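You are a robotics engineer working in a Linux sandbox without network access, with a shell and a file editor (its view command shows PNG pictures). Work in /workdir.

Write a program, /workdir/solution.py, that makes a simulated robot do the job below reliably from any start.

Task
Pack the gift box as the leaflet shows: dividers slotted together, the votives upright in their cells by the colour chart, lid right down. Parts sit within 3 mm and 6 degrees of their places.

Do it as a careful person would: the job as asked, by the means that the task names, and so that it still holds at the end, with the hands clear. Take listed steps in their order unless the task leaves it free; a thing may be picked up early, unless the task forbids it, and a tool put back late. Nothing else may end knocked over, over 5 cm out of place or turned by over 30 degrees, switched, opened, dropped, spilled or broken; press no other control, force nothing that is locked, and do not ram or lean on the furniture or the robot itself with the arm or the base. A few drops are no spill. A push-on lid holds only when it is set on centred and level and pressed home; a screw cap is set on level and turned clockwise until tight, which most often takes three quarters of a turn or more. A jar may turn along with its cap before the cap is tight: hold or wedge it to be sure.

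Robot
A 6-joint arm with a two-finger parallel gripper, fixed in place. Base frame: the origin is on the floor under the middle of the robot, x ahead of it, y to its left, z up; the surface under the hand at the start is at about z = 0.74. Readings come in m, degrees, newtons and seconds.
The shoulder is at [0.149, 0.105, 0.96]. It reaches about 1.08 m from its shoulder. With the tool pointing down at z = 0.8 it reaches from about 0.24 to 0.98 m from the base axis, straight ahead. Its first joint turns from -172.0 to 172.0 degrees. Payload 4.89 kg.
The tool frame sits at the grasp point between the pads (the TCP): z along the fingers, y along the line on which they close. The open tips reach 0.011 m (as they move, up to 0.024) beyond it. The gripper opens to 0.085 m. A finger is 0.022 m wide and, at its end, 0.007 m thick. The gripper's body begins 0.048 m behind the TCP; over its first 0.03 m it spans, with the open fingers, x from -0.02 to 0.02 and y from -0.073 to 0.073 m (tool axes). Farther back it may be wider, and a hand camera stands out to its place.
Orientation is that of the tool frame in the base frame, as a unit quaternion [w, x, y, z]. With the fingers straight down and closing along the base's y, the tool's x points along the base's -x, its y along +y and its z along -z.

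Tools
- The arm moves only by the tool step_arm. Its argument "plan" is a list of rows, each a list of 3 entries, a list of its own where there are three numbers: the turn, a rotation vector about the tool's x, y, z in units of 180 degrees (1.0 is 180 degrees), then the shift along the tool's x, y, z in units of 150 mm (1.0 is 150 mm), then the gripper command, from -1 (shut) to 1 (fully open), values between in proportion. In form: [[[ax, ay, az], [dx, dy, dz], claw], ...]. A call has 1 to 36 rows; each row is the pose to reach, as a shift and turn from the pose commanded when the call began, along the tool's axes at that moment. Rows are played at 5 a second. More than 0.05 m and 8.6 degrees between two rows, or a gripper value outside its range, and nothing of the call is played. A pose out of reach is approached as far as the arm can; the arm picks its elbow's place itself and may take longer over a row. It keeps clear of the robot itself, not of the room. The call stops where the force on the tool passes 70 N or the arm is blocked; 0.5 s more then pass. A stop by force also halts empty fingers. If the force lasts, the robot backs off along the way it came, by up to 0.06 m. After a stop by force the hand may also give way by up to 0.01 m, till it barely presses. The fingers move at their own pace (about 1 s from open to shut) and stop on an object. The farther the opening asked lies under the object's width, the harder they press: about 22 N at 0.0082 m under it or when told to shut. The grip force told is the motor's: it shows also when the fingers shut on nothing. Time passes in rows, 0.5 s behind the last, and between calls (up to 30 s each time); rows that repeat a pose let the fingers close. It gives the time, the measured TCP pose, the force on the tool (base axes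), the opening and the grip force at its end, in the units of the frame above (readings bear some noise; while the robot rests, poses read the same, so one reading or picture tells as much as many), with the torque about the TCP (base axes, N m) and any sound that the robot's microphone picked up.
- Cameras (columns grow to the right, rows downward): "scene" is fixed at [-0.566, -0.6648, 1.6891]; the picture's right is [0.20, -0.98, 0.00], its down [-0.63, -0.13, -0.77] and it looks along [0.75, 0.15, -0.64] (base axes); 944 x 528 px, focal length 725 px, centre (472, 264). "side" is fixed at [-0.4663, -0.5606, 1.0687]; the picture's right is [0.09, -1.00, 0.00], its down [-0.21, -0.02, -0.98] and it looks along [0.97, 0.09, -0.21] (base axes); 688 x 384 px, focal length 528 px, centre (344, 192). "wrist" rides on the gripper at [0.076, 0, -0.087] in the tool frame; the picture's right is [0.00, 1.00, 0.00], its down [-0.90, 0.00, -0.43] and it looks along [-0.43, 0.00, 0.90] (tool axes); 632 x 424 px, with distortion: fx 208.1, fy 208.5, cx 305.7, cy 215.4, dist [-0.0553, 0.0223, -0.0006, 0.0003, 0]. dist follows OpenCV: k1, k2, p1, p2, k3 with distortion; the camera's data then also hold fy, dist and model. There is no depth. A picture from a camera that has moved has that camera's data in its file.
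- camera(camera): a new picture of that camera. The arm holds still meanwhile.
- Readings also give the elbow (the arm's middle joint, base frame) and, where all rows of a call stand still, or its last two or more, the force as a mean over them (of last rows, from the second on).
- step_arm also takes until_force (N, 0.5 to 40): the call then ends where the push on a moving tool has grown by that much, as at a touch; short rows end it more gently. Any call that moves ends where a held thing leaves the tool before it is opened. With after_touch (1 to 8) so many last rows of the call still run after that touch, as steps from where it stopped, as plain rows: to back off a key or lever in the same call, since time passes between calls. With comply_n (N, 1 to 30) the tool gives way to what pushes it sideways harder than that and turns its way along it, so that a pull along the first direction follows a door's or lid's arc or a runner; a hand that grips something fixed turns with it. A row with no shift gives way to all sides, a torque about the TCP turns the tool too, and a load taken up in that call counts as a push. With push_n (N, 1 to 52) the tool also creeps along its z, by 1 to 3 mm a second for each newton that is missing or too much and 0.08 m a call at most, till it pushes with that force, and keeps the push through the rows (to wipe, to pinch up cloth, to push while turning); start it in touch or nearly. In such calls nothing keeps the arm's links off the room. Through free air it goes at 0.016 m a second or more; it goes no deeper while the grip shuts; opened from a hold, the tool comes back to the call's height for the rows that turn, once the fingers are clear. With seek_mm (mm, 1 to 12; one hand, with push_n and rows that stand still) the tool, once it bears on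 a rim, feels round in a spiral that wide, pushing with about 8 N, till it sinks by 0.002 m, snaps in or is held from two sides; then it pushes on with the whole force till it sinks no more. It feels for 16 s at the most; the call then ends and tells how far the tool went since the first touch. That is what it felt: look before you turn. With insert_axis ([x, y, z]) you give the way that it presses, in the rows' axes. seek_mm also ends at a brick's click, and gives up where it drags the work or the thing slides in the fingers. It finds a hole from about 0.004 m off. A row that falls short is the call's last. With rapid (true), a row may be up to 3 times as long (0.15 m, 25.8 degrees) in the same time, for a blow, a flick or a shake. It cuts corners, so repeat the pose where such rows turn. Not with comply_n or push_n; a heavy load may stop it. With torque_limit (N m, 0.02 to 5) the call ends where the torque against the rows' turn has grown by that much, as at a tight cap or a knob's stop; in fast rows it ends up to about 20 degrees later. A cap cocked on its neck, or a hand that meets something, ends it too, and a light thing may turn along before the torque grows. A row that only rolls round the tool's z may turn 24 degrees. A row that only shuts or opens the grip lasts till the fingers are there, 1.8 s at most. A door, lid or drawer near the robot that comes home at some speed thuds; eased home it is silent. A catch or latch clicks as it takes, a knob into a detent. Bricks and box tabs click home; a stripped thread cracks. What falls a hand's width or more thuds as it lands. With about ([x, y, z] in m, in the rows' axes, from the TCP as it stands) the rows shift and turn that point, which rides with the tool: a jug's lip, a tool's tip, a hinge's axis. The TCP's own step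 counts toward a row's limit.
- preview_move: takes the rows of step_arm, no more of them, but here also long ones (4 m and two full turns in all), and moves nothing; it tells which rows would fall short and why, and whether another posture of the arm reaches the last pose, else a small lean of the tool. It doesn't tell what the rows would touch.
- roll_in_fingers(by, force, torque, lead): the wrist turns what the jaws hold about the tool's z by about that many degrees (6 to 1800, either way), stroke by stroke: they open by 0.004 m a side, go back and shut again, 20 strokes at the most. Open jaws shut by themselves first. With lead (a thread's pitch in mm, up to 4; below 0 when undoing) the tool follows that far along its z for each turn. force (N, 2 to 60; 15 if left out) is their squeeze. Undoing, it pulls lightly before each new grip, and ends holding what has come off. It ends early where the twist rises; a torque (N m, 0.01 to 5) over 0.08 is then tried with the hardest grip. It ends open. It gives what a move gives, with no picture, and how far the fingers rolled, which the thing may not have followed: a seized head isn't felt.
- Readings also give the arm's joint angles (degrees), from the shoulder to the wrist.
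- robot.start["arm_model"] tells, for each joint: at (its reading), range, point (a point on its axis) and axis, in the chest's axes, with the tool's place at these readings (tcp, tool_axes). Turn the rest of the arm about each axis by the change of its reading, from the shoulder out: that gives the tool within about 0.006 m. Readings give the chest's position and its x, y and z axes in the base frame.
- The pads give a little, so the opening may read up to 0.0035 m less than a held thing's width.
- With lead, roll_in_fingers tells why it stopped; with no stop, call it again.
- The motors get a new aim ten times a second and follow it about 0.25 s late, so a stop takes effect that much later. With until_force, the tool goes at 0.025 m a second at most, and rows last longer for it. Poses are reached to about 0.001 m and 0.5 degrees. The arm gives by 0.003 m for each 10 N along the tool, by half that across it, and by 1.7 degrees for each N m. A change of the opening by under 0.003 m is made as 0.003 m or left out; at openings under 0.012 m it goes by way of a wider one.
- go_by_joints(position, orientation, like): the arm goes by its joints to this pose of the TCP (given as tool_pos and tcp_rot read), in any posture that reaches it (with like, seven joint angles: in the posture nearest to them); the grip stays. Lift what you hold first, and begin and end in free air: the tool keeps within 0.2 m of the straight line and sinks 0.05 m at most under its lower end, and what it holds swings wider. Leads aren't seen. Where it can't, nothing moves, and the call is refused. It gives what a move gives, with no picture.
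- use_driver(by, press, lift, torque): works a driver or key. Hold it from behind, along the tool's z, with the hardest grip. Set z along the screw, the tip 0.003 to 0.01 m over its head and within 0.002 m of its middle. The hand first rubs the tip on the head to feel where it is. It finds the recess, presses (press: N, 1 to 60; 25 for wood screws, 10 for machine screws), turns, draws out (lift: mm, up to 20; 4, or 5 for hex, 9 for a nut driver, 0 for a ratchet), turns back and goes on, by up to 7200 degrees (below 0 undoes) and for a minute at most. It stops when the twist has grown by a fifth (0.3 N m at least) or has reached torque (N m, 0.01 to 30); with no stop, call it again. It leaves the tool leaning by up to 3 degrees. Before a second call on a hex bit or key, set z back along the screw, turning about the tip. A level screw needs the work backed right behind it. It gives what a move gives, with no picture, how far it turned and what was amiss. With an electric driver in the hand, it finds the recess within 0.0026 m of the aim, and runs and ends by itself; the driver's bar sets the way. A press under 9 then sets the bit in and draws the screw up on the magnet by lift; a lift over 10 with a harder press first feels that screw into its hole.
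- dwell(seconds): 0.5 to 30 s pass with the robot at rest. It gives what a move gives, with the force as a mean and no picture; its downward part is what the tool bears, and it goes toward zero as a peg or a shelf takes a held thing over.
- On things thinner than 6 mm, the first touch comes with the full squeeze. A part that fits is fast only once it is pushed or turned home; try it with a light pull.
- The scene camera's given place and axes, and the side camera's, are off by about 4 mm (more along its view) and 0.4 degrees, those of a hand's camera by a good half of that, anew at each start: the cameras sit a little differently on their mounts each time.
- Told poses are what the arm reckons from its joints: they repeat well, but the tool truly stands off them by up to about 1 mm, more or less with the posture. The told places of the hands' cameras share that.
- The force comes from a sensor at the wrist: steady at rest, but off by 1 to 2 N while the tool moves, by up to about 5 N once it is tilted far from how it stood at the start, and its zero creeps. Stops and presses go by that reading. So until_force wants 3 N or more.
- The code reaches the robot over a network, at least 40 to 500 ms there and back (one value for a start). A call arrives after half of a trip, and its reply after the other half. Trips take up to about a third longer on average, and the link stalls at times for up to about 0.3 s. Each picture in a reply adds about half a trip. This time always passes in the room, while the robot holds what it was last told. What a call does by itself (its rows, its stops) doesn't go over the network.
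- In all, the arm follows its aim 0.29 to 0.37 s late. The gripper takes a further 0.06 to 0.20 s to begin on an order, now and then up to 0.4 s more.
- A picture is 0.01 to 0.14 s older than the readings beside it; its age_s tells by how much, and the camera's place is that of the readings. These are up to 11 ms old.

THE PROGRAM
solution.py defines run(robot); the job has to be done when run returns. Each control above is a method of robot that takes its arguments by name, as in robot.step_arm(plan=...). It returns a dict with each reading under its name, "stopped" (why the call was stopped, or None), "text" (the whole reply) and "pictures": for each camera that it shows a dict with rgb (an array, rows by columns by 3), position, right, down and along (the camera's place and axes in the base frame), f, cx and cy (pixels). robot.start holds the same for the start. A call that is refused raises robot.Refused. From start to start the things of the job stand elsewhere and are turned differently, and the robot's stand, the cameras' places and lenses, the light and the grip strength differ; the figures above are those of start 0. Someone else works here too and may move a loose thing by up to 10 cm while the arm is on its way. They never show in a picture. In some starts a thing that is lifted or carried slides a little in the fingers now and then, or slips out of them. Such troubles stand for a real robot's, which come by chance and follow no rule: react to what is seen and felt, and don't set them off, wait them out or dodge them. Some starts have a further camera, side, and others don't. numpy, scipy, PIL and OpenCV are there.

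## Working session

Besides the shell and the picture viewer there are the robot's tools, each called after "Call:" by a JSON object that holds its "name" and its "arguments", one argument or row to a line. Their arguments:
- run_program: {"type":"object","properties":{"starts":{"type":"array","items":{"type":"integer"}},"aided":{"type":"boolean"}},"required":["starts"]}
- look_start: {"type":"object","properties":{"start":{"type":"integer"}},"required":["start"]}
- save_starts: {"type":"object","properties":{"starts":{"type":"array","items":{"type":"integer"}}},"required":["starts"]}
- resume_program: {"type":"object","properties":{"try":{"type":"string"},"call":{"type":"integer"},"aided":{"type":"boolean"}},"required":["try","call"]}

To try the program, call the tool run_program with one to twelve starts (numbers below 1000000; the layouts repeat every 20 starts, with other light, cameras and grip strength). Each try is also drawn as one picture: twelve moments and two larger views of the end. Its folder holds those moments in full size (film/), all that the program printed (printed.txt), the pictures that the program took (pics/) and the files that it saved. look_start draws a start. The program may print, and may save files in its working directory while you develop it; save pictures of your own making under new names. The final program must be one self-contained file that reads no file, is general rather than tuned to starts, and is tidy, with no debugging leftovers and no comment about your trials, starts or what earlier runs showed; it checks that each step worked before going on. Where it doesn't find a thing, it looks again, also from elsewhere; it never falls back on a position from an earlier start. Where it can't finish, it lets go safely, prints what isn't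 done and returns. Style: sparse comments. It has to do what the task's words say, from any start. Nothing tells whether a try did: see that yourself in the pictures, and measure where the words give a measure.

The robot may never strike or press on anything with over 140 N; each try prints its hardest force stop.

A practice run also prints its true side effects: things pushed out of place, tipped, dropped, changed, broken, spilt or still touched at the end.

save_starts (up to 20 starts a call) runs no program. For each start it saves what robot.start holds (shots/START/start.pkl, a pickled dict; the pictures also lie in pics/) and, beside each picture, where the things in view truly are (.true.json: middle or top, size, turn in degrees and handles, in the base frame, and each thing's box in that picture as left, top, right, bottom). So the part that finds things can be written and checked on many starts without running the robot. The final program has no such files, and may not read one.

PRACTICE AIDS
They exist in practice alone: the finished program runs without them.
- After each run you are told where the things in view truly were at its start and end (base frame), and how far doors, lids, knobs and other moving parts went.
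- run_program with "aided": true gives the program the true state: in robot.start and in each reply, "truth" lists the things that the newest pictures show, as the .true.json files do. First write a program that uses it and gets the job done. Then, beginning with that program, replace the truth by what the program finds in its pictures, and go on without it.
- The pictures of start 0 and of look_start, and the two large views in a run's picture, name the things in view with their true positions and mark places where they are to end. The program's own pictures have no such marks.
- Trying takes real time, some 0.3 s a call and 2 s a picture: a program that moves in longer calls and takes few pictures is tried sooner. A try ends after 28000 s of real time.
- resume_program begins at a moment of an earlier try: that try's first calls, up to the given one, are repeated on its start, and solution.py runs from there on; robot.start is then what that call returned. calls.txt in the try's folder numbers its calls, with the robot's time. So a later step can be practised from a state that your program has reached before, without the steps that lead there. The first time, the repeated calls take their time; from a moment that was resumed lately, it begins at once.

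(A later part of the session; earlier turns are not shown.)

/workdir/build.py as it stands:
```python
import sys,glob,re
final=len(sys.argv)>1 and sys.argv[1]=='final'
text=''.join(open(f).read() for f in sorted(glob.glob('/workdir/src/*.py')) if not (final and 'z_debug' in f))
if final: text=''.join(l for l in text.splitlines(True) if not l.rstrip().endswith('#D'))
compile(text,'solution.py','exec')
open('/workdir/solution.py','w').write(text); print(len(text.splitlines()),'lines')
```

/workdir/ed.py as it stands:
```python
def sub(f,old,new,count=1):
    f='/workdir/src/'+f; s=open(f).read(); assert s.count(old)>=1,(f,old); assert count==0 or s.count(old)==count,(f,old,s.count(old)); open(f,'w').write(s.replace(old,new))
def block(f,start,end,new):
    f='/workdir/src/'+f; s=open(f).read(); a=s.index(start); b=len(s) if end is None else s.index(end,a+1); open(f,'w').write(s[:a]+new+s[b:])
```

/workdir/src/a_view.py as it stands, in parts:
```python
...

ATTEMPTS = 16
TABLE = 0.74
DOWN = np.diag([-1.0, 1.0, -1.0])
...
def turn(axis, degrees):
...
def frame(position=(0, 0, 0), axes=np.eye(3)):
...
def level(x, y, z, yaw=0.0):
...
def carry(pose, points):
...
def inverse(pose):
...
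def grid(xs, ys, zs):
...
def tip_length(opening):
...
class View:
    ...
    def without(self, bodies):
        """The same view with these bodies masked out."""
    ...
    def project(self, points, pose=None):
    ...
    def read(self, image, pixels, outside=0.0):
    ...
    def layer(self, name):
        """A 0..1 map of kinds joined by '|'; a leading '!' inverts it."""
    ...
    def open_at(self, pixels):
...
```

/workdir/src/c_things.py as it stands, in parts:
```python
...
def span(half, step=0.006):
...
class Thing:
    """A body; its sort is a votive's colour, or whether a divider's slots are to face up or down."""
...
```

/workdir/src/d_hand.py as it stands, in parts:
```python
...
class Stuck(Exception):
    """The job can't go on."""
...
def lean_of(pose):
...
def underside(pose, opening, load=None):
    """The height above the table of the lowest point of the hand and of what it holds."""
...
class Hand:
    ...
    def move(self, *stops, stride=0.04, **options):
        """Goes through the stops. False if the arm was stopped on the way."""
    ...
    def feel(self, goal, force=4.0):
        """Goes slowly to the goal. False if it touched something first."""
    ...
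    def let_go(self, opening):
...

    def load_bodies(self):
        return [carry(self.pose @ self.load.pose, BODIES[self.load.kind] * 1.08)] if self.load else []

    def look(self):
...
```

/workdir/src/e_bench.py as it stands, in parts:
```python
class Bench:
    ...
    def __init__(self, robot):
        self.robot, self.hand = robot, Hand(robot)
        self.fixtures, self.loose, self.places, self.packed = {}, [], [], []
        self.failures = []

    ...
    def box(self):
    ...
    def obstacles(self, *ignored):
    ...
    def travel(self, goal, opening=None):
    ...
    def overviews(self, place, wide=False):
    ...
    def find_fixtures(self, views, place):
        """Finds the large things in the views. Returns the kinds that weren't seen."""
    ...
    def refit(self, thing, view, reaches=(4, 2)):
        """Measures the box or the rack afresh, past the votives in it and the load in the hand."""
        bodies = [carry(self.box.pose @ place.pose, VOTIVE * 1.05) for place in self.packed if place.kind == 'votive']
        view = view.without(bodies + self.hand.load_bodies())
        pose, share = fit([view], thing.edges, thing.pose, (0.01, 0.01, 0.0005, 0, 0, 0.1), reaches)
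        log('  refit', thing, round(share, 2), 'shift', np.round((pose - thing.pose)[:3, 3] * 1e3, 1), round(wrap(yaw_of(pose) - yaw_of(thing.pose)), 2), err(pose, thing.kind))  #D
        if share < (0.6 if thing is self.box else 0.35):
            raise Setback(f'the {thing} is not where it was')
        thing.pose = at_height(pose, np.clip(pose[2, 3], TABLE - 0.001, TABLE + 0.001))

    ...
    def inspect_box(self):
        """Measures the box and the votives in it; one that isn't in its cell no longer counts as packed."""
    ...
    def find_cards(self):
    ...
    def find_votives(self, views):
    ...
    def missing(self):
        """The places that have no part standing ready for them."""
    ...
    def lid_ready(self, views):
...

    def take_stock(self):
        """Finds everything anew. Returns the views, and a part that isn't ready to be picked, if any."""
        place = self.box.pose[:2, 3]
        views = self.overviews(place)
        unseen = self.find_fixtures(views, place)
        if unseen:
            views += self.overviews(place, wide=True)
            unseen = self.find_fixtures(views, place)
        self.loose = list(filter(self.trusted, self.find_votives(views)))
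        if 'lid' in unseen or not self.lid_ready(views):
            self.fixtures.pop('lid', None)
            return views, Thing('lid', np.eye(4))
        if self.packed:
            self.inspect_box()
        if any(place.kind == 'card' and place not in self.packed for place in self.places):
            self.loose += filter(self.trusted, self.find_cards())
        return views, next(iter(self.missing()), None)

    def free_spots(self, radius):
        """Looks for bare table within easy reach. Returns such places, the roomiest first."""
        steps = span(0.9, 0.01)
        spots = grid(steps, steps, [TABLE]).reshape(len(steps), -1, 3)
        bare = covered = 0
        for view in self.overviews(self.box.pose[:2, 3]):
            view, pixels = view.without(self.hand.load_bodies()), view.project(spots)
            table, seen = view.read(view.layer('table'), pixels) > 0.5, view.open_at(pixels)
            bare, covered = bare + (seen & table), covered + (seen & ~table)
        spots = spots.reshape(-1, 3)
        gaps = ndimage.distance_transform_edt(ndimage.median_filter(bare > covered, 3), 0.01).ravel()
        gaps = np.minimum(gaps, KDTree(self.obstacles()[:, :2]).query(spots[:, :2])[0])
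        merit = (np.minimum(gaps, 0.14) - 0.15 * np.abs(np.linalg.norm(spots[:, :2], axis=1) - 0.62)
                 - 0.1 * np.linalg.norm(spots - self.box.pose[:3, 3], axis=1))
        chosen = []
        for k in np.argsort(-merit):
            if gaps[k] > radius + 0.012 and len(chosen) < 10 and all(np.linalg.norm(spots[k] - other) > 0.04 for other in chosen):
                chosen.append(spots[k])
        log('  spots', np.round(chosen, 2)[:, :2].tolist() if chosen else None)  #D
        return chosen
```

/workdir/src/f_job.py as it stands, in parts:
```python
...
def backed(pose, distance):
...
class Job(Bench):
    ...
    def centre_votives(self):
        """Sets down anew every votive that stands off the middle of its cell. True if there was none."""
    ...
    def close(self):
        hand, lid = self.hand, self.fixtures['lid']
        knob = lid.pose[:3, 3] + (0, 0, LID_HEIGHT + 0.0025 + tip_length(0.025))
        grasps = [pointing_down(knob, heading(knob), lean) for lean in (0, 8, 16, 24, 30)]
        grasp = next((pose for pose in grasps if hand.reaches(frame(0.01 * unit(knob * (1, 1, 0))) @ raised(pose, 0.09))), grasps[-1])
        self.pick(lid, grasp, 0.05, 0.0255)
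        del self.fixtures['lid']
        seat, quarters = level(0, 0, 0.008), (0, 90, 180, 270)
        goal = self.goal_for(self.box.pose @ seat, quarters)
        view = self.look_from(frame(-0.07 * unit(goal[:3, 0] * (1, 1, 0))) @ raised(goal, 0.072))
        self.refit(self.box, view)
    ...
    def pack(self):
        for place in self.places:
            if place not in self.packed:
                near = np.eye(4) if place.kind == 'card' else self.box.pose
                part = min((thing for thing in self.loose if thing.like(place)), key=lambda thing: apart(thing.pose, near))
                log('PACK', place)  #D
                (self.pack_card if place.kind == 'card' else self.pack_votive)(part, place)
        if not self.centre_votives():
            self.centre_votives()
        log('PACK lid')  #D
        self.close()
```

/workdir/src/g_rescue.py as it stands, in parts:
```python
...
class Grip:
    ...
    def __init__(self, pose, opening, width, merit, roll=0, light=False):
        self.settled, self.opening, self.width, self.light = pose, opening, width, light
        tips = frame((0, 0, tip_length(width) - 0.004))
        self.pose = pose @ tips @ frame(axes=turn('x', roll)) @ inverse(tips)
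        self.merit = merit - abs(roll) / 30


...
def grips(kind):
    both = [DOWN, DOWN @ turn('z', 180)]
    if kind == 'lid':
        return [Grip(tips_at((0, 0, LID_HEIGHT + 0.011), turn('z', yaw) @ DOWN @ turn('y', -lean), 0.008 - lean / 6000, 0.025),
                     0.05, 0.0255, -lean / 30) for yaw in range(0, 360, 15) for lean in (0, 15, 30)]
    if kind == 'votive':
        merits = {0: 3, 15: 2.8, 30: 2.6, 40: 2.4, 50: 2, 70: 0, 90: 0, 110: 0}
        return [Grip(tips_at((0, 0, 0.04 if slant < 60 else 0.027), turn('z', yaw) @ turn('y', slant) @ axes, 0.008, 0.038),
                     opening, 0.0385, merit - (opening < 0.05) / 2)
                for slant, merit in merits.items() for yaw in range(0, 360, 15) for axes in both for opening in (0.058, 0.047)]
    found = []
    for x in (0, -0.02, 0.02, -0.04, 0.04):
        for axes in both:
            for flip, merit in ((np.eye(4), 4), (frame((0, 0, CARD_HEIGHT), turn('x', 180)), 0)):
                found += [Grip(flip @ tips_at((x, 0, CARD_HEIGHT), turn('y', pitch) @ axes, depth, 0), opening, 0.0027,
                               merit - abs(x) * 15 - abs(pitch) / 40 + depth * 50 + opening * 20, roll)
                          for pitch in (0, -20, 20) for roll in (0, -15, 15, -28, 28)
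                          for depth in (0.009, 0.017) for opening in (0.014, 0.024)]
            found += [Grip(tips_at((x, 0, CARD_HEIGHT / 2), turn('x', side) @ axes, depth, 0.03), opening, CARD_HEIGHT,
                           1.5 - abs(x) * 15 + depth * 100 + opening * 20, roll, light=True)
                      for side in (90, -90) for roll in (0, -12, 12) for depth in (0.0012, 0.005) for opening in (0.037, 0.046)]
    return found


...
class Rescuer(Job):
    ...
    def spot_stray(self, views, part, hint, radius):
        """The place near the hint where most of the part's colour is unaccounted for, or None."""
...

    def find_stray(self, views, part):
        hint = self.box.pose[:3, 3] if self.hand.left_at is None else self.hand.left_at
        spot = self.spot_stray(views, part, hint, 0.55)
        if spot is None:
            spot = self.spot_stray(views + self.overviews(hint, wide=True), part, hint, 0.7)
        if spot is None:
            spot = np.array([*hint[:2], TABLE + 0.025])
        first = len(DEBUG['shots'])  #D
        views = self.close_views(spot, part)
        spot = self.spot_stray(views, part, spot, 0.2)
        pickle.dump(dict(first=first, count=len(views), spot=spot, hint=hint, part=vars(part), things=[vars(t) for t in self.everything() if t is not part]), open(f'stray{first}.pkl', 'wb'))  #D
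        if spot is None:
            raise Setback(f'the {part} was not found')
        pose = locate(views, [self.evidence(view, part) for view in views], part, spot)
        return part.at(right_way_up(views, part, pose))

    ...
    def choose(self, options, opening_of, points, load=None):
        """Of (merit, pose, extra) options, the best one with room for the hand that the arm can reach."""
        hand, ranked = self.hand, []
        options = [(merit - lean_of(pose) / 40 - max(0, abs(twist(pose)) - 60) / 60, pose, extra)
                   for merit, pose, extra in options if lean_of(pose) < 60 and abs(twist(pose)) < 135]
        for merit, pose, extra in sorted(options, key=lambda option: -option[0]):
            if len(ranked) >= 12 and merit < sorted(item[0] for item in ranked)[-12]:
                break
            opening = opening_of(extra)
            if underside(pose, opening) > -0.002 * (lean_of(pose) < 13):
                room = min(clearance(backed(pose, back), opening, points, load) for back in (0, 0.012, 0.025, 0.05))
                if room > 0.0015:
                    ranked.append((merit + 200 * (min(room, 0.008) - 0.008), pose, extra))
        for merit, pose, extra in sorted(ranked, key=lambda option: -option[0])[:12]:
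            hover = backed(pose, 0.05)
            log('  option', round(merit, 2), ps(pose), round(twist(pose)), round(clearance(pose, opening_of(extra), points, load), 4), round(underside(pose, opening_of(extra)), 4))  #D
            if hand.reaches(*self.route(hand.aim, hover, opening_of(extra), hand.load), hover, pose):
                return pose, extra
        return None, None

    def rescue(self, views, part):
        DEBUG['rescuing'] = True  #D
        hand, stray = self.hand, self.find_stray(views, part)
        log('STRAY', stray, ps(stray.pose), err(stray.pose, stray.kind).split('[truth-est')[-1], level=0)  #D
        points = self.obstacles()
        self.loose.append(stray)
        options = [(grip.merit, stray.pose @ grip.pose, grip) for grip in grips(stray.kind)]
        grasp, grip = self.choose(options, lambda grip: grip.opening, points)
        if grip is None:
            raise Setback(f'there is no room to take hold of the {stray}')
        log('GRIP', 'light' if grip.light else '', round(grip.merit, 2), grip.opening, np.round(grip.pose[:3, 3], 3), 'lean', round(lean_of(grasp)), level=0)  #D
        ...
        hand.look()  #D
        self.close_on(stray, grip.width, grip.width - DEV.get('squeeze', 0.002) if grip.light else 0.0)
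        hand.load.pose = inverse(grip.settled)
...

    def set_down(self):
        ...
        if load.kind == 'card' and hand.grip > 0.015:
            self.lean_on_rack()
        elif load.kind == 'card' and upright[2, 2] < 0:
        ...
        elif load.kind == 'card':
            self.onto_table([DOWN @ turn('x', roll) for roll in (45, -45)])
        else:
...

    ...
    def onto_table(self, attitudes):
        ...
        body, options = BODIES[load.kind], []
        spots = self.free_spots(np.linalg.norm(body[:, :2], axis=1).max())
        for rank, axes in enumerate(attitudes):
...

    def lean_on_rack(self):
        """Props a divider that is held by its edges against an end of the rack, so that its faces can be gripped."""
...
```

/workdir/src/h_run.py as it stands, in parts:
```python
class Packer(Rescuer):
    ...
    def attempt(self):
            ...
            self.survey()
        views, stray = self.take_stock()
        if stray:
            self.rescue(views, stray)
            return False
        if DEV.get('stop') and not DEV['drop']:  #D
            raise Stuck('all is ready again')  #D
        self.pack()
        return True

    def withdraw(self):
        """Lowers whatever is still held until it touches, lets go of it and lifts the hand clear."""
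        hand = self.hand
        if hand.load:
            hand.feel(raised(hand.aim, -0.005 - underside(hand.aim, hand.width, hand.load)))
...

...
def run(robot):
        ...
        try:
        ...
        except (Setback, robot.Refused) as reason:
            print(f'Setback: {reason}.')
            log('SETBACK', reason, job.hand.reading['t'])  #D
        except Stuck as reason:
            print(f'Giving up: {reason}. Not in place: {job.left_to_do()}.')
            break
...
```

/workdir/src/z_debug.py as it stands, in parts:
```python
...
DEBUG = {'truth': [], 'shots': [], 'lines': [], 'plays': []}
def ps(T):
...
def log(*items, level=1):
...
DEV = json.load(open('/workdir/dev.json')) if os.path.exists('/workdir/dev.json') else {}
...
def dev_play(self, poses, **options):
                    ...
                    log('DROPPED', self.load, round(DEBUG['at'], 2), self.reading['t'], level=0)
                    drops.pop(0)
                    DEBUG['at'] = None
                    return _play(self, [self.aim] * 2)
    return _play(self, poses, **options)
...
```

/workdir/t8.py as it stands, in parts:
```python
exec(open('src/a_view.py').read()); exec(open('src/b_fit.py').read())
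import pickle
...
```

View /workdir/pics/a.png

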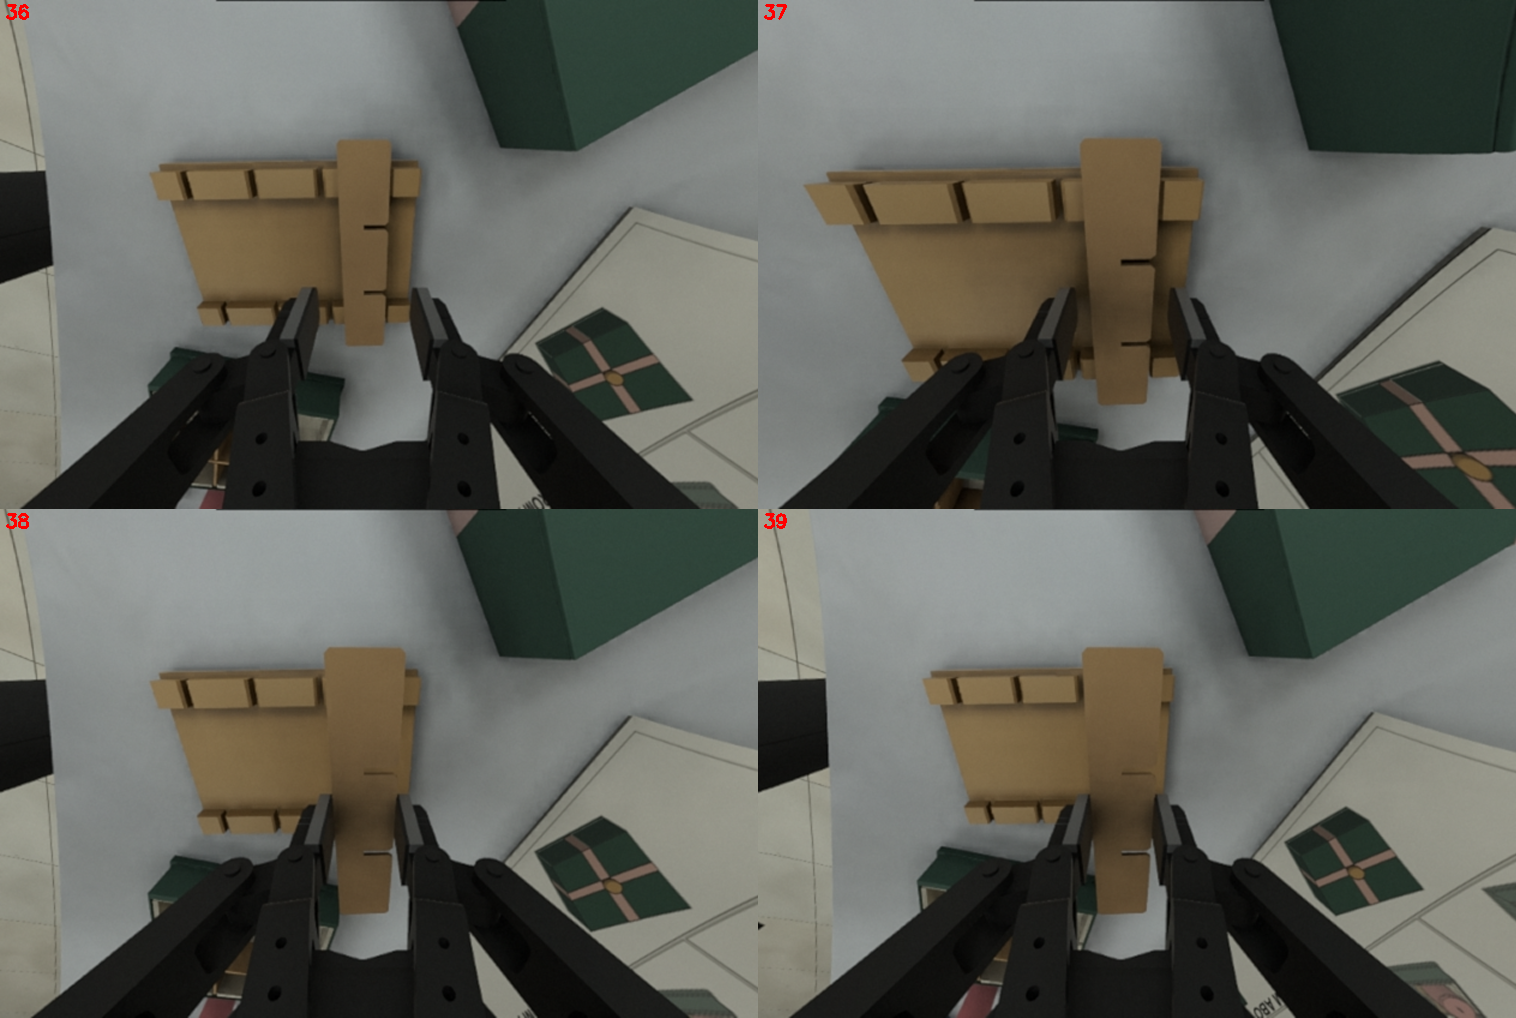

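```bash
cd /workdir && python3 - <<'E'
from ed import *
block('g_rescue.py','    def lean_on_rack',None,'''    def prop_up(self):
        """Leans a divider that is held by its edges against an end of the rack, where its faces can be gripped."""
        hand, rack, opening, options = self.hand, self.fixtures['rack'], 0.036, []
        for end in (0, 180):
            slope = rack.pose @ level(0, 0, 0, end) @ frame((0, 0.0845, 0.022), turn('x', 45))
            for face in (0, 180):
                pose = slope @ level(0, 0, -0.018, face) @ inverse(hand.load.pose)
                options.append((0, frame(slope[:3, 2] * 1.4 * (0.0007 - underside(pose, opening))) @ pose, None))
        goal, _ = self.choose(options, lambda _: opening, self.obstacles(rack))
        if goal is None:
            raise Stuck('there is no room to stand the divider up')
        self.travel(backed(goal, 0.05))
        hand.move(backed(goal, 0.02))
        hand.feel(goal, 3.5)
        log('  leaned', np.round((hand.pose - goal)[:3, 3] * 1e3, 1), hand.reading['contact_force'], ps(goal))  #D
        hand.look()  #D
        hand.let_go(opening)
        hand.look()  #D
        # Rolling about the lower fingertip lets the divider's foot slide off its pad.
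        lower = -np.sign(goal[2, 1])
        pivot = frame((0, lower * (opening / 2 + 0.007), tip_length(opening)))
        hand.move(hand.aim @ pivot @ frame(axes=turn('x', -25 * lower)) @ inverse(pivot), stride=0.003)
        hand.look()  #D
        hand.move(backed(hand.aim, 0.05), stride=0.01)
        hand.look()  #D
''')
sub('g_rescue.py','self.lean_on_rack()','self.prop_up()')
sub('g_rescue.py','for roll in (45, -45)','for roll in (25, -25)')
sub('g_rescue.py',"DEV.get('squeeze', 0.002)","0.002")
sub('g_rescue.py',"self.merit = merit - abs(roll) / 30","self.merit = merit - abs(roll) / (100 if light else 30)")
sub('g_rescue.py',"""                      for side in (90, -90) for roll in (0, -12, 12) for depth in (0.0012, 0.005) for opening in (0.037, 0.046)]""",
"""                      for side in (90, -90) for roll in range(-15, 16, 3)
                      for depth in (0.0005, 0.002, 0.0035, 0.005) for opening in (0.037, 0.046)]""")
sub('g_rescue.py',"""            if underside(pose, opening) > -0.002 * (lean_of(pose) < 13):""","""            if min(underside(pose, opening), underside(pose, min(opening, 0.036))) > -0.0015 * (lean_of(pose) < 5):""")
sub('g_rescue.py',"spots = self.free_spots(np.linalg.norm(body[:, :2], axis=1).max())","spots = self.free_spots({'card': 0.05, 'votive': 0.035, 'lid': 0.11}[load.kind])")
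block('e_bench.py','    def free_spots',None,'''    def free_spots(self, radius):
        """Places of bare table within easy reach, the roomiest first. The load hides part of what is seen now."""
        steps, earlier = span(0.9, 0.01), self.views
        spots = grid(steps, steps, [TABLE]).reshape(len(steps), -1, 3)

        def bareness(views):
            pixels = [view.project(spots) for view in views]
            return sum(view.open_at(at) * (2 * view.read(view.layer('table'), at) - 1) for view, at in zip(views, pixels))

        now = [view.without(self.hand.load_bodies(view.tool)) for view in self.overviews(self.box.pose[:2, 3])]
        bare = ndimage.median_filter((bareness(earlier) > 0) & (bareness(now) > -1.5), 3)
        spots = spots.reshape(-1, 3)
        gaps = np.minimum(ndimage.distance_transform_edt(bare, 0.01).ravel(),
                          KDTree(self.obstacles()[:, :2]).query(spots[:, :2])[0])
        merit = np.minimum(gaps, 0.14) - 0.2 * np.abs(np.linalg.norm(spots[:, :2], axis=1) - 0.62)
        chosen = []
        for k in sorted(np.flatnonzero(gaps > radius), key=lambda k: -merit[k]):
            if len(chosen) < 10 and all(np.linalg.norm(spots[k] - other) > 0.04 for other in chosen):
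                chosen.append(spots[k])
        log('  spots', np.round(chosen, 2)[:, :2].tolist() if chosen else None, gaps.max().round(3))  #D
        return chosen
''')
block('e_bench.py','    def take_stock','    def free_spots','''    def take_stock(self):
        """Finds everything anew. Returns a part that isn't ready to be picked, if there is one."""
        place = self.box.pose[:2, 3]
        self.views = self.overviews(place)
        unseen = self.find_fixtures(self.views, place)
        if unseen:
            self.views += self.overviews(place, wide=True)
            unseen = self.find_fixtures(self.views, place)
        self.loose = list(filter(self.trusted, self.find_votives(self.views)))
        if 'lid' in unseen or not self.lid_ready(self.views):
            self.fixtures.pop('lid', None)
            return Thing('lid', np.eye(4))
        if self.packed:
            self.inspect_box()
        if any(place.kind == 'card' and place not in self.packed for place in self.places):
            self.loose += filter(self.trusted, self.find_cards())
        return next(iter(self.missing()), None)

''')
sub('e_bench.py',"self.failures = []","self.views, self.failures = [], []")
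sub('e_bench.py',"self.hand.load_bodies())","self.hand.load_bodies(view.tool))")
sub('d_hand.py',"""load_bodies(self):
        return [carry(self.pose @""","""load_bodies(self, pose):
        return [carry(pose @""")
sub('g_rescue.py',"def find_stray(self, views, part):\n","def find_stray(self, part):\n")
sub('g_rescue.py',"self.spot_stray(views, part, hint, 0.55)","self.spot_stray(self.views, part, hint, 0.55)")
sub('g_rescue.py',"self.spot_stray(views + self.overviews","self.spot_stray(self.views + self.overviews")
sub('g_rescue.py',"def rescue(self, views, part)","def rescue(self, part)")
sub('g_rescue.py',"self.find_stray(views, part)","self.find_stray(part)")
sub('f_job.py',"""        if not self.centre_votives():
            self.centre_votives()
        log('PACK lid')  #D
        self.close()
""","")
sub('f_job.py',"""        hand, lid = self.hand, self.fixtures['lid']
""","""        if not self.centre_votives():
            self.centre_votives()
        log('PACK lid')  #D
        hand, lid = self.hand, self.fixtures['lid']
""")
block('h_run.py',"        views, stray = self","    def withdraw","""        stray = self.take_stock()
        if DEV.get('stop') and not DEV['drop'] and not stray:  #D
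            raise Stuck('all is ready again')  #D
        if stray:
            self.rescue(stray)
        elif len(self.packed) < len(self.places):
            self.pack()
        else:
            self.close()
            return True
        return False

""")
sub('a_view.py','ATTEMPTS = 16','ATTEMPTS = 20')
sub('h_run.py',"""            print(f'Giving up: {reason}. Not""","""            if DEV.get('stop'): print(reason); break  #D
            print(f'Giving up: {reason}. Not""")
sub('h_run.py',"""            print(f'Setback: {reason}.')
""","""            if 'slipped' in str(reason) and DEBUG.pop('dropped', 0): log('SETBACK', reason); continue  #D
            print(f'Setback: {reason}.')
""")
sub('z_debug.py',"                    drops.pop(0)\n","                    drops.pop(0)\n                    DEBUG['dropped'] = 1\n")
E
python3 - <<'E'
from lib import *
# sign check of the roll about the lower fingertip
for s in (1,-1):
    g=frame((0,0,0),DOWN@turn('x',45*s)); lower=-np.sign(g[2,1]); print(lower, lean_of(g@frame(axes=turn('x',-25*lower))))
E
cat runs/017_start44/calls.txt | sed -n '105,112p' | cut -c1-120
```

```text
1.0 19.99999999999997
-1.0 19.99999999999997
105 178.4 s step_arm
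106 178.5 s camera
107 181.0 s step_arm
108 181.1 s camera
109 181.6 s preview_move
110 185.2 s step_arm
111 185.2 s camera
112 185.5 s preview_move
```

```bash
cd /workdir && echo '{"drop": [["card",1,0.0,0.08],["card",1,0.0,0.2],["card",1,0.1,0.9]], "stop": true}' > dev.json; python3 build.py
```

```text
1659 lines
```

Call:
{"name": "run_program", "arguments": {
  "starts": [44,47,48,49],
  "aided": true
}}

```text
start 44: the program ran to its end; ended at 552 s after 334 calls; force stops 0; side effects: none; picture: runs/018_start44/film.png
truly, at the start (base frame, m): gift box middle [0.434, -0.297, 0.76], turned -125.0 degrees; card divider middle [0.514, -0.117, 0.767], turned -109.0 degrees; card divider middle [0.552, -0.13, 0.767], turned -109.0 degrees; card divider middle [0.589, -0.143, 0.767], turned -109.0 degrees; card divider middle [0.627, -0.157, 0.767], turned -109.0 degrees; votive middle [0.242, -0.399, 0.768], turned 104.0 degrees; votive middle [0.312, -0.42, 0.768], turned 49.0 degrees; votive middle [0.463, -0.462, 0.768], turned 144.0 degrees; votive middle [0.19, -0.479, 0.768], turned -88.0 degrees; votive middle [0.373, -0.516, 0.768], turned 71.0 degrees; votive middle [0.345, -0.588, 0.768], turned 110.0 degrees; votive middle [0.104, -0.514, 0.768], turned 29.0 degrees; votive middle [0.167, -0.597, 0.768], turned 142.0 degrees; votive middle [0.264, -0.568, 0.768], turned 53.0 degrees; gift lid middle [0.783, -0.022, 0.782], turned -78.0 degrees; leaflet middle [0.735, -0.409, 0.873], turned -133.0 degrees
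truly, at the end (base frame, m): gift box middle [0.435, -0.299, 0.76], turned -125.0 degrees; card divider middle [0.455, -0.313, 0.763], turned -125.0 degrees; card divider middle [0.416, -0.285, 0.763], turned -125.0 degrees; card divider middle [0.421, -0.319, 0.763], turned -35.0 degrees; card divider middle [0.449, -0.279, 0.763], turned -35.0 degrees; votive middle [0.424, -0.234, 0.776], turned 89.0 degrees; votive middle [0.435, -0.3, 0.776], turned 35.0 degrees; votive middle [0.446, -0.366, 0.776], turned 111.0 degrees; votive middle [0.397, -0.273, 0.776], turned -89.0 degrees; votive middle [0.501, -0.288, 0.776], turned 56.0 degrees; votive middle [0.408, -0.338, 0.776], turned 94.0 degrees; votive middle [0.463, -0.261, 0.776], turned 44.0 degrees; votive middle [0.368, -0.311, 0.776], turned 142.0 degrees; votive middle [0.474, -0.327, 0.776], turned 49.0 degrees; gift lid middle [0.436, -0.299, 0.79], turned -125.0 degrees; divider rack middle [0.574, -0.142, 0.751], turned -111.0 degrees
DROPPED divider (slots up) 0.0 56.6
DROPPED divider (slots up) 0.12 86.3
STRAY divider (slots up) (0.5128,-0.1409,0.7502) yaw 65.45 tilt 4.5  [-3.6 -0.3  5.9] yaw 1.6 tilt 6]
GRIP  5.33 0.024 [0.    0.    0.037] lean 5
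Setback: the rack is not where it was.
The box is packed and its lid is down.

start 47: the program ran to its end; ended at 720 s after 457 calls; force stops 0; side effects: none; picture: runs/018_start47/film.png
truly, at the start (base frame, m): gift box middle [0.587, -0.408, 0.76], turned -133.0 degrees; card divider middle [0.692, -0.235, 0.767], turned -147.0 degrees; card divider middle [0.714, -0.268, 0.767], turned -147.0 degrees; card divider middle [0.736, -0.302, 0.767], turned -147.0 degrees; card divider middle [0.758, -0.335, 0.767], turned -147.0 degrees; votive middle [0.424, -0.36, 0.768], turned -87.0 degrees; votive middle [0.408, -0.458, 0.768], turned -26.0 degrees; votive middle [0.536, -0.547, 0.768], turned -55.0 degrees; votive middle [0.307, -0.507, 0.768], turned -31.0 degrees; votive middle [0.403, -0.574, 0.768], turned 115.0 degrees; votive middle [0.486, -0.63, 0.768], turned -161.0 degrees; votive middle [0.233, -0.68, 0.768], turned 128.0 degrees; votive middle [0.342, -0.661, 0.768], turned -176.0 degrees; votive middle [0.403, -0.731, 0.768], turned 132.0 degrees; gift lid middle [0.96, -0.19, 0.782], turned -132.0 degrees
truly, at the end (base frame, m): gift box middle [0.587, -0.408, 0.76], turned -133.0 degrees; card divider middle [0.67, -0.197, 0.741], turned -152.0 degrees; card divider middle [0.708, -0.256, 0.777], turned -151.0 degrees; card divider middle [0.729, -0.296, 0.767], turned -151.0 degrees; card divider middle [0.748, -0.331, 0.767], turned -151.0 degrees; votive middle [0.424, -0.36, 0.768], turned -87.0 degrees; votive middle [0.408, -0.458, 0.768], turned -26.0 degrees; votive middle [0.536, -0.547, 0.768], turned -55.0 degrees; votive middle [0.307, -0.507, 0.768], turned -31.0 degrees; votive middle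 [0.403, -0.574, 0.768], turned 115.0 degrees; votive middle [0.486, -0.63, 0.768], turned -161.0 degrees; votive middle [0.233, -0.68, 0.768], turned 128.0 degrees; votive middle [0.342, -0.661, 0.768], turned -176.0 degrees; votive middle [0.403, -0.731, 0.768], turned 132.0 degrees; gift lid middle [0.96, -0.19, 0.782], turned -132.0 degrees; divider rack middle [0.719, -0.279, 0.751], turned -152.0 degrees
5,-0.1830,0.7402) yaw -151.62 tilt 93.9  [-0.6 -0.8  1.8] yaw -0.4 tilt 90]
Setback: there is no room to take hold of the divider (slots up).
STRAY divider (slots up) (0.6635,-0.1837,0.7408) yaw -151.41 tilt 97.6  [-0.6 -0.2  2.2] yaw -0.6 tilt 90]
Setback: there is no room to take hold of the divider (slots up).
STRAY divider (slots up) (0.6627,-0.1838,0.7408) yaw -151.44 tilt 94.3  [ 0.1 -0.1  1.3] yaw -0.6 tilt 90]
Setback: there is no room to take hold of the divider (slots up).
STRAY divider (slots up) (0.6636,-0.1835,0.7406) yaw -152.04 tilt 95.2  [-0.5 -0.3  1.7] yaw 0.0 tilt 90]
Setback: there is no room to take hold of the divider (slots up).
STRAY divider (slots up) (0.6631,-0.1836,0.7431) yaw -151.36 tilt 99.8  [-0.2 -0.4  0.4] yaw -0.6 tilt 90]
Setback: there is no room to take hold of the divider (slots up).
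STRAY divider (slots up) (0.6621,-0.1844,0.7415) yaw -151.16 tilt 96.1  [0.7 0.4 1.1] yaw -0.8 tilt 90]
Setback: there is no room to take hold of the divider (slots up).
STRAY divider (slots up) (0.6635,-0.1833,0.7416) yaw 28.30 tilt 96.5  [-0.5 -0.6  1.1] yaw -0.3 tilt 90]
Setback: there is no room to take hold of the divider (slots up).
STRAY divider (slots up) (0.6627,-0.1841,0.7423) yaw -151.19 tilt 101.0  [0.2 0.  1.6] yaw -0.8 tilt 90]
Setback: there is no room to take hold of the divider (slots up).
STRAY divider (slots up) (0.6633,-0.1836,0.7424) yaw -151.79 tilt 99.7  [-0.3 -0.4  1.2] yaw -0.2 tilt 90]
Setback: there is no room to take hold of the divider (slots up).
STRAY divider (slots up) (0.6633,-0.1834,0.7423) yaw 28.20 tilt 95.9  [-0.3 -0.4  0.2] yaw -0.2 tilt 90]
Setback: there is no room to take hold of the divider (slots up).
STRAY divider (slots up) (0.6636,-0.1833,0.7425) yaw -151.87 tilt 100.1  [-0.5 -0.6  1.1] yaw -0.1 tilt 90]
Setback: there is no room to take hold of the divider (slots up).
STRAY divider (slots up) (0.6623,-0.1837,0.7409) yaw -151.81 tilt 95.3  [ 0.6 -0.1  1.5] yaw -0.2 tilt 90]
Setback: there is no room to take hold of the divider (slots up).
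STRAY divider (slots up) (0.6629,-0.1832,0.7445) yaw -151.27 tilt 99.7  [ 0.  -0.8 -1. ] yaw -0.7 tilt 90]
Setback: there is no room to take hold of the divider (slots up).
Giving up after too many setbacks. Not in place: a divider (slots up), a divider (slots up), a divider (slots down), a divider (slots down), a pink votive, a pink votive, a pink votive, a blue votive, a blue votive, a blue votive, a yellow votive, a yellow votive, a yellow votive, the lid.

start 48: the program ran to its end; ended at 177 s after 86 calls; force stops 0; side effects: none; picture: runs/018_start48/film.png
truly, at the start (base frame, m): gift box middle [0.354, -0.313, 0.76], turned -2.0 degrees; card divider middle [0.465, -0.115, 0.767], turned -127.0 degrees; card divider middle [0.497, -0.139, 0.767], turned -127.0 degrees; card divider middle [0.529, -0.163, 0.767], turned -127.0 degrees; card divider middle [0.561, -0.187, 0.767], turned -127.0 degrees; votive middle [0.202, -0.376, 0.768], turned 47.0 degrees; votive middle [0.241, -0.461, 0.768], turned -165.0 degrees; votive middle [0.309, -0.507, 0.768], turned 4.0 degrees; votive middle [0.141, -0.414, 0.768], turned -168.0 degrees; votive middle [0.25, -0.577, 0.768], turned -116.0 degrees; votive middle [0.332, -0.626, 0.768], turned 21.0 degrees; votive middle [0.177, -0.514, 0.768], turned 10.0 degrees; votive middle [0.084, -0.476, 0.768], turned 59.0 degrees; votive middle [0.122, -0.552, 0.768], turned 134.0 degrees; gift lid middle [0.775, -0.075, 0.782], turned 142.0 degrees; colour chart middle [0.29, -0.767, 0.809], turned -139.0 degrees
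truly, at the end (base frame, m): gift box middle [0.354, -0.313, 0.76], turned -2.0 degrees; card divider middle [0.477, -0.144, 0.763], turned -132.0 degrees; card divider middle [0.511, -0.152, 0.763], turned -132.0 degrees; card divider middle [0.524, -0.163, 0.767], turned -132.0 degrees; card divider middle [0.552, -0.187, 0.767], turned -132.0 degrees; votive middle [0.202, -0.376, 0.768], turned 47.0 degrees; votive middle [0.241, -0.461, 0.768], turned -165.0 degrees; votive middle [0.309, -0.507, 0.768], turned 4.0 degrees; votive middle [0.141, -0.414, 0.768], turned -168.0 degrees; votive middle [0.25, -0.577, 0.768], turned -116.0 degrees; votive middle [0.332, -0.626, 0.768], turned 21.0 degrees; votive middle [0.177, -0.514, 0.768], turned 10.0 degrees; votive middle [0.084, -0.476, 0.768], turned 59.0 degrees; votive middle [0.122, -0.552, 0.768], turned 134.0 degrees; gift lid middle [0.775, -0.075, 0.782], turned 142.0 degrees; divider rack middle [0.508, -0.149, 0.751], turned -132.0 degrees
Setback: the divider (slots up) slipped out of the fingers.
DROPPED divider (slots up) 0.08 105.5
STRAY divider (slots up) (0.4606,-0.1281,0.7661) yaw 47.77 tilt 100.2  [-0.5  0.1 -0.4] yaw 0.2 tilt 90]
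GRIP light 2.32 0.046 [0.04  0.018 0.015] lean 10
there is no room to stand the divider up

start 49: the program ran to its end; ended at 1037 s after 578 calls; force stops 0; side effects: none; picture: runs/018_start49/film.png
truly, at the start (base frame, m): gift box middle [0.445, -0.329, 0.76], turned 63.0 degrees; card divider middle [0.508, -0.097, 0.767], turned -141.0 degrees; card divider middle [0.533, -0.128, 0.767], turned -141.0 degrees; card divider middle [0.558, -0.159, 0.767], turned -141.0 degrees; card divider middle [0.583, -0.19, 0.767], turned -141.0 degrees; votive middle [0.298, -0.411, 0.768], turned -122.0 degrees; votive middle [0.366, -0.476, 0.768], turned -10.0 degrees; votive middle [0.436, -0.568, 0.768], turned -110.0 degrees; votive middle [0.233, -0.462, 0.768], turned 80.0 degrees; votive middle [0.272, -0.585, 0.768], turned -116.0 degrees; votive middle [0.35, -0.626, 0.768], turned 82.0 degrees; votive middle [0.14, -0.542, 0.768], turned 94.0 degrees; votive middle [0.202, -0.683, 0.768], turned 41.0 degrees; votive middle [0.286, -0.695, 0.768], turned -49.0 degrees; gift lid middle [0.822, -0.074, 0.782], turned 134.0 degrees; divider rack middle [0.545, -0.143, 0.751], turned -141.0 degrees
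truly, at the end (base frame, m): gift box middle [0.445, -0.329, 0.76], turned 63.0 degrees; card divider middle [0.506, -0.098, 0.773], turned -143.0 degrees; card divider middle [0.533, -0.128, 0.767], turned -141.0 degrees; card divider middle [0.558, -0.159, 0.767], turned -141.0 degrees; card divider middle [0.583, -0.191, 0.767], turned -141.0 degrees; votive middle [0.298, -0.411, 0.768], turned -122.0 degrees; votive middle [0.366, -0.476, 0.768], turned -10.0 degrees; votive middle [0.436, -0.568, 0.768], turned -110.0 degrees; votive middle [0.233, -0.462, 0.768], turned 80.0 degrees; votive middle [0.272, -0.585, 0.768], turned -116.0 degrees; votive middle [0.35, -0.626, 0.768], turned 82.0 degrees; votive middle [0.14, -0.542, 0.768], turned 94.0 degrees; votive middle [0.202, -0.683, 0.768], turned 41.0 degrees; votive middle [0.286, -0.695, 0.768], turned -49.0 degrees; gift lid middle [0.822, -0.074, 0.782], turned 134.0 degrees; divider rack middle [0.546, -0.144, 0.751], turned -141.0 degrees
DROPPED divider (slots up) 0.06 64.1
STRAY divider (slots up) (0.5061,-0.1106,0.7585) yaw 28.64 tilt 0.7  [-0.3  0.7  3.5] yaw 0.4 tilt 0]
GRIP  5.13 0.014 [0.    0.    0.037] lean 1
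DROPPED divider (slots up) 0.01 181.4
Setback: the divider (slots up) was not found.
Setback: the divider (slots up) was not found.
Setback: the divider (slots up) was not found.
Setback: the divider (slots up) was not found.
Setback: the divider (slots up) was not found.
Setback: the divider (slots up) was not found.
Setback: the divider (slots up) was not found.
Setback: the divider (slots up) was not found.
Setback: the divider (slots up) was not found.
Setback: the divider (slots up) was not found.
Setback: the divider (slots up) was not found.
Setback: the divider (slots up) was not found.
Setback: the divider (slots up) was not found.
Setback: the divider (slots up) was not found.
Setback: the divider (slots up) was not found.
Setback: the divider (slots up) was not found.
Setback: the divider (slots up) was not found.
Giving up after too many setbacks. Not in place: a divider (slots up), a divider (slots up), a divider (slots down), a divider (slots down), a pink votive, a pink votive, a pink votive, a blue votive, a blue votive, a blue votive, a yellow votive, a yellow votive, a yellow votive, the lid.
```

```bash
cd /workdir && cat > short.sh <<'E'
#!/bin/bash
# short.sh RUN START from-pattern lines
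sed -n "/$3/,\$p" /workdir/runs/$(printf %03d $1)_start$2/log.txt | grep -v -E '^   (shot|preview every)|^(pink|blue|yellow|box|lid|chart|leaflet|rack) ' | { if [ "$5" = p ]; then cat; else grep -v '^   play'; fi; } | head -$4 | cut -c1-${6:-175}
E
chmod +x short.sh; ./short.sh 18 44 STRAY 34 p; echo; ./short.sh 18 47 DROPPED 44
```

```text
STRAY divider (slots up) (0.5128,-0.1409,0.7502) yaw 65.45 tilt 4.5  [-3.6 -0.3  5.9] yaw 1.6 tilt 6]
  option 4.63 (0.5099,-0.1406,0.7867) yaw 65.45 tilt 175.5 -87 0.0073 0.0219
GRIP  5.33 0.024 [0.    0.    0.037] lean 5
   play 12 {} 121.8 (0.4897,-0.1726,0.8679) yaw 137.87 tilt 169.2 miss [-0.2  0.   0.1] 0.19 [0.9, -0.2, 0.7] 0.0236 
   play 11 {} 124.8 (0.5062,-0.1391,0.8367) yaw 65.46 tilt 175.4 miss [-0.3 -0.1  0.1] 0.06 [0.0, -0.6, -0.6] 0.0236 
   play 4 {} 126.6 (0.5080,-0.1393,0.8116) yaw 65.46 tilt 175.5 miss [-0.2  0.5 -0.1] 0.07 [0.9, 0.2, 0.2] 0.0236 
   play 6 {'until_force': 3.5} 128.7 (0.5106,-0.1409,0.7861) yaw 65.46 tilt 175.5 miss [ 0.7 -0.3 -0.6] 0.07 [0.9, 0.0, 0.5] 0.0236 
   play 2 {} 130.7 (0.5104,-0.1408,0.7861) yaw 65.62 tilt 175.7 miss [ 0.2 -0.1 -0.4] 0.26 [0.3, 0.4, 0.1] 0.0024 
  grip 0.0024 26.3
   play 7 {} 132.8 (0.5065,-0.1396,0.8360) yaw 65.46 tilt 175.5 miss [-0.4 -0.4 -0.2] 0.06 [0.7, -0.3, -0.8] 0.0024 
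   play 5 {} 134.8 (0.5050,-0.1385,0.8587) yaw 65.46 tilt 175.5 miss [-0.2  0.2  0.2] 0.03 [0.9, 0.0, -1.1] 0.0024 
   play 6 {} 136.8 (0.5192,-0.1056,0.8128) yaw 70.46 tilt 179.7 miss [-0.1  0.2 -0.4] 0.3 [1.1, -0.4, 0.5] 0.0024 
  refit rack 0.27 shift [ 2.9 -4.4  0.4] -0.02 #32 [truth-est [-1.6  0.7 -0.9] yaw -1.3 tilt 0]
SETBACK the rack is not where it was 136.8
   play 6 {} 139.0 (0.5190,-0.1054,0.8574) yaw 70.46 tilt 179.7 miss [-0.2  0.3  0.5] 0.14 [1.7, -0.2, -0.9] 0.0024 
   play 5 {} 140.7 (0.5194,-0.1057,0.8136) yaw 70.46 tilt 179.5 miss [0.1 0.1 0.4] 0.5 [1.0, -0.6, -0.6] 0.0024 
  refit rack 0.65 shift [ 2.2 -5.3  1.1] -1.13 #33 [truth-est [-1.   1.6 -1.6] yaw -0.2 tilt 0]
  held 0.55 [-1.4  0.   0. ] [ 0.  -0.   0.1] #33 [truth-est [-0.3 -0.5  6.4] yaw 0.4 tilt 4]
   play 4 {} 142.5 (0.5179,-0.1213,0.8075) yaw 69.06 tilt 179.7 miss [ 0.  -0.  -0.2] 0.36 [0.4, 0.5, -0.5] 0.0024 
   play 4 {'until_force': 6} 144.1 (0.5180,-0.1210,0.8019) yaw 69.06 tilt 179.7 miss [0.1 0.3 0.2] 0.36 [0.5, 0.3, 0.5] 0.0024 
   play 24 {'until_force': 8} 149.6 (0.5174,-0.1220,0.7940) yaw 68.97 tilt 179.9 miss [-0.5 -0.7  0.3] 0.24 [0.0, 0.3, 1.0] 0.0024 
   play 4 {'until_force': 6} 151.2 (0.5177,-0.1208,0.7866) yaw 69.22 tilt 179.9 miss [-0.2  0.5  0.9] 0.12 [0.1, 0.4, 2.7] 0.0024 
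   play 5 {'push_n': 6, 'insert_axis': [0.0006163095490867113, 0.0004251539917685549, 0.9999997197032722]} 152.9 (0.5179,-0.1208,0.7856) yaw 69.22 tilt 179.7 miss [ 0.1  0.3 -
   pressed -1.0 [-0.3, 0.9, 4.6]
   play 5 {'push_n': 6, 'insert_axis': [0.005564217004463174, -0.0010200397815514806, 0.9999839993759757]} 154.7 (0.5177,-0.1209,0.7848) yaw 69.22 tilt 179.7 miss [-0.2 -0.1 -
   pressed -0.8 [-0.4, 0.8, 4.7]
  seated [-0.2  0.4 -4.9] [-0.4, 0.8, 4.7]
   play 2 {} 156.7 (0.5177,-0.1209,0.7847) yaw 69.22 tilt 179.7 miss [ 0.   0.  -0.1] 0.0 [0.6, -0.4, -0.3] 0.0161 
   play 4 {} 158.3 (0.5180,-0.1215,0.8331) yaw 69.32 tilt 179.8 miss [ 0.3 -0.6 -1.6] 0.5 [0.5, 0.1, -1.0] 0.0161 
   play 15 {} 162.0 (0.5132,-0.1139,1.0887) yaw 167.48 tilt 179.8 miss [-0.1 -0.8 -1.3] 0.19 [0.8, -1.0, -0.9] 0.0852 
   play 8 {} 164.6 (0.4334,-0.2973,1.0898) yaw 145.70 tilt 179.6 miss [-0.2 -0.2 -0.2] 0.38 [0.7, -0.3, -0.6] 0.0852 
   play 9 {} 167.4 (0.2428,-0.4655,1.0900) yaw 117.33 tilt 179.6 miss [-0.6  0.4  0. ] 0.44 [1.6, 0.1, -0.6] 0.0852 
   play 16 {} 172.4 (0.5742,-0.1420,0.8804) yaw 155.99 tilt 179.7 miss [0.2 0.6 0.4] 0.26 [-0.1, -0.1, -0.6] 0.0852 
  refit rack 0.67 shift [-0.1  0.5  0.6] 3.22 #37 [truth-est [-0.9  0.1 -0.6] yaw -0.2 tilt 0]

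DROPPED divider (slots up) 0.05 61.8
SETBACK the divider (slots up) slipped out of the fingers
  refit rack 0.56 shift [0.  0.2 0.1] 3.69 #18 [truth-est [ 0.1 -0.8 -0.1] yaw -0.7 tilt 0]
  slot -0.06 1.0 1.0 [0.04 0.05] 0.5 #18 [truth-est [-0.1 -0.8 -0.2] yaw -0.5 tilt 180]
  slot -0.02 1.0 1.0 [0.07 0.03] 0.2 #18 [truth-est [ 0.1 -1.1 -0.1] yaw -0.5 tilt 180]
  slot 0.02 0.97 1.0 [0.49 0.49] 8.8 #18 [truth-est [ 0.3 -0.9  0. ] yaw -0.6 tilt 10]
  slot 0.06 0.29 0.5 [0.02 0.11] 8.2 #18 [truth-est [  3.1 -21.   -4.3] yaw -5.4 tilt 90]
  stray density 0.15 0.639 -0.289
  stray density 0.31 0.638 -0.287
  slots [0.21 2.98]
STRAY divider (slots up) (0.6866,-0.2417,0.7655) yaw 28.34 tilt 100.0  [-0.6 -1.3  0.1] yaw -0.3 tilt 90]
  option 1.3 (0.7127,-0.2479,0.7803) yaw -151.66 tilt 170.0 59 0.0026 0.0142
GRIP light 2.62 0.046 [0.02  0.018 0.015] lean 10
  grip 0.0325 12.6
  option -1.15 (0.6877,-0.1924,0.7748) yaw -146.31 tilt 135.0 61 0.0435 0.0007
  leaned [-0.2  0.3  0.2] [1.0, 3.2, 3.6] (0.6877,-0.1924,0.7748) yaw -146.31 tilt 135.0
  refit rack 0.61 shift [-3.4  0.6  1.1] -0.92 #33 [truth-est [ 3.6 -6.5 -1.1] yaw -0.1 tilt 0]
  slot -0.06 1.0 1.0 [0.02 0.04] 0.2 #33 [truth-est [ 0.4 -0.8 -1.1] yaw -0.5 tilt 180]
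  slot -0.02 1.0 1.0 [0.01 0.01] 0.2 #33 [truth-est [ 0.3 -0.4 -0.7] yaw -0.5 tilt 180]
  slot 0.02 0.0 0.0 [0.14 0.14] 0.0 #33 [truth-est [-13.7  39.    2. ] yaw -0.1 tilt 38]
  slot 0.06 0.34 0.51 [0.02 0.01] 1.8 #33 [truth-est [3.5 7.4 2. ] yaw 0.1 tilt 38]
  stray density 0.15 0.748 -0.181
  stray density 0.24 0.745 -0.185
  slots [1.1  0.24]
STRAY divider (slots up) (0.6970,-0.2235,0.7577) yaw 29.05 tilt 30.7  [-0.1 -0.1 -0.6] yaw -0.1 tilt 38]
  option 4.56 (0.6874,-0.2074,0.7892) yaw -150.95 tilt 149.3 57 0.0103 0.0189
GRIP  5.33 0.024 [0.    0.    0.037] lean 31
  short 2.9
  grip 0.0024 27.7
  refit rack 0.52 shift [1.  0.3 0. ] -0.31 #41 [truth-est [ 1.6 -5.8 -1. ] yaw -0.8 tilt 0]
  held 0.55 [-0.  -0.6  0. ] [-0.    0.   -0.04] #41 [truth-est [ 0.2 -0.2 -5.6] yaw 0.0 tilt 1]
   pressed 0.0 [-0.8, 0.5, 6.5]
  seated [ 0.4 -0.3 14.5] [-0.8, 0.5, 6.5]
  refit rack 0.64 shift [1.4 0.5 0.5] -1.4 #45 [truth-est [ 0.2 -1.4 -0.5] yaw -0.6 tilt 0]
  slot -0.06 0.99 1.0 [0.02 0.05] 0.2 #45 [truth-est [-0.6 -0.9 -0.6] yaw 0.0 tilt 180]
  slot -0.02 1.0 1.0 [0.03 0.01] 0.3 #45 [truth-est [ 0.1 -0.5 -0.4] yaw 0.1 tilt 180]
  slot 0.02 0.85 1.0 [0.19 0.06] 0.1 #45 [truth-est [1.9 3.4 9.8] yaw 0.3 tilt 0]
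  slot 0.06 0.0 0.0 [0.13 0.1 ] 0.0 #45 [truth-est [ 18.  -31.    9.5] yaw 0.4 tilt 0]
  stray density 0.49 0.631 -0.217
  stray density 0.58 0.659 -0.198
  slots [2.69 0.27]
STRAY divider (slots up) (0.6629,-0.1835,0.7411) yaw -151.39 tilt 95.2  [-0.  -0.4  1.3] yaw -0.6 tilt 90]
SETBACK there is no room to take hold of the divider (slots up) 209.5
  refit rack 0.63 shift [-0.   0.2  0.4] -1.49 #53 [truth-est [ 0.3 -1.6 -0.4] yaw -0.5 tilt 0]
```

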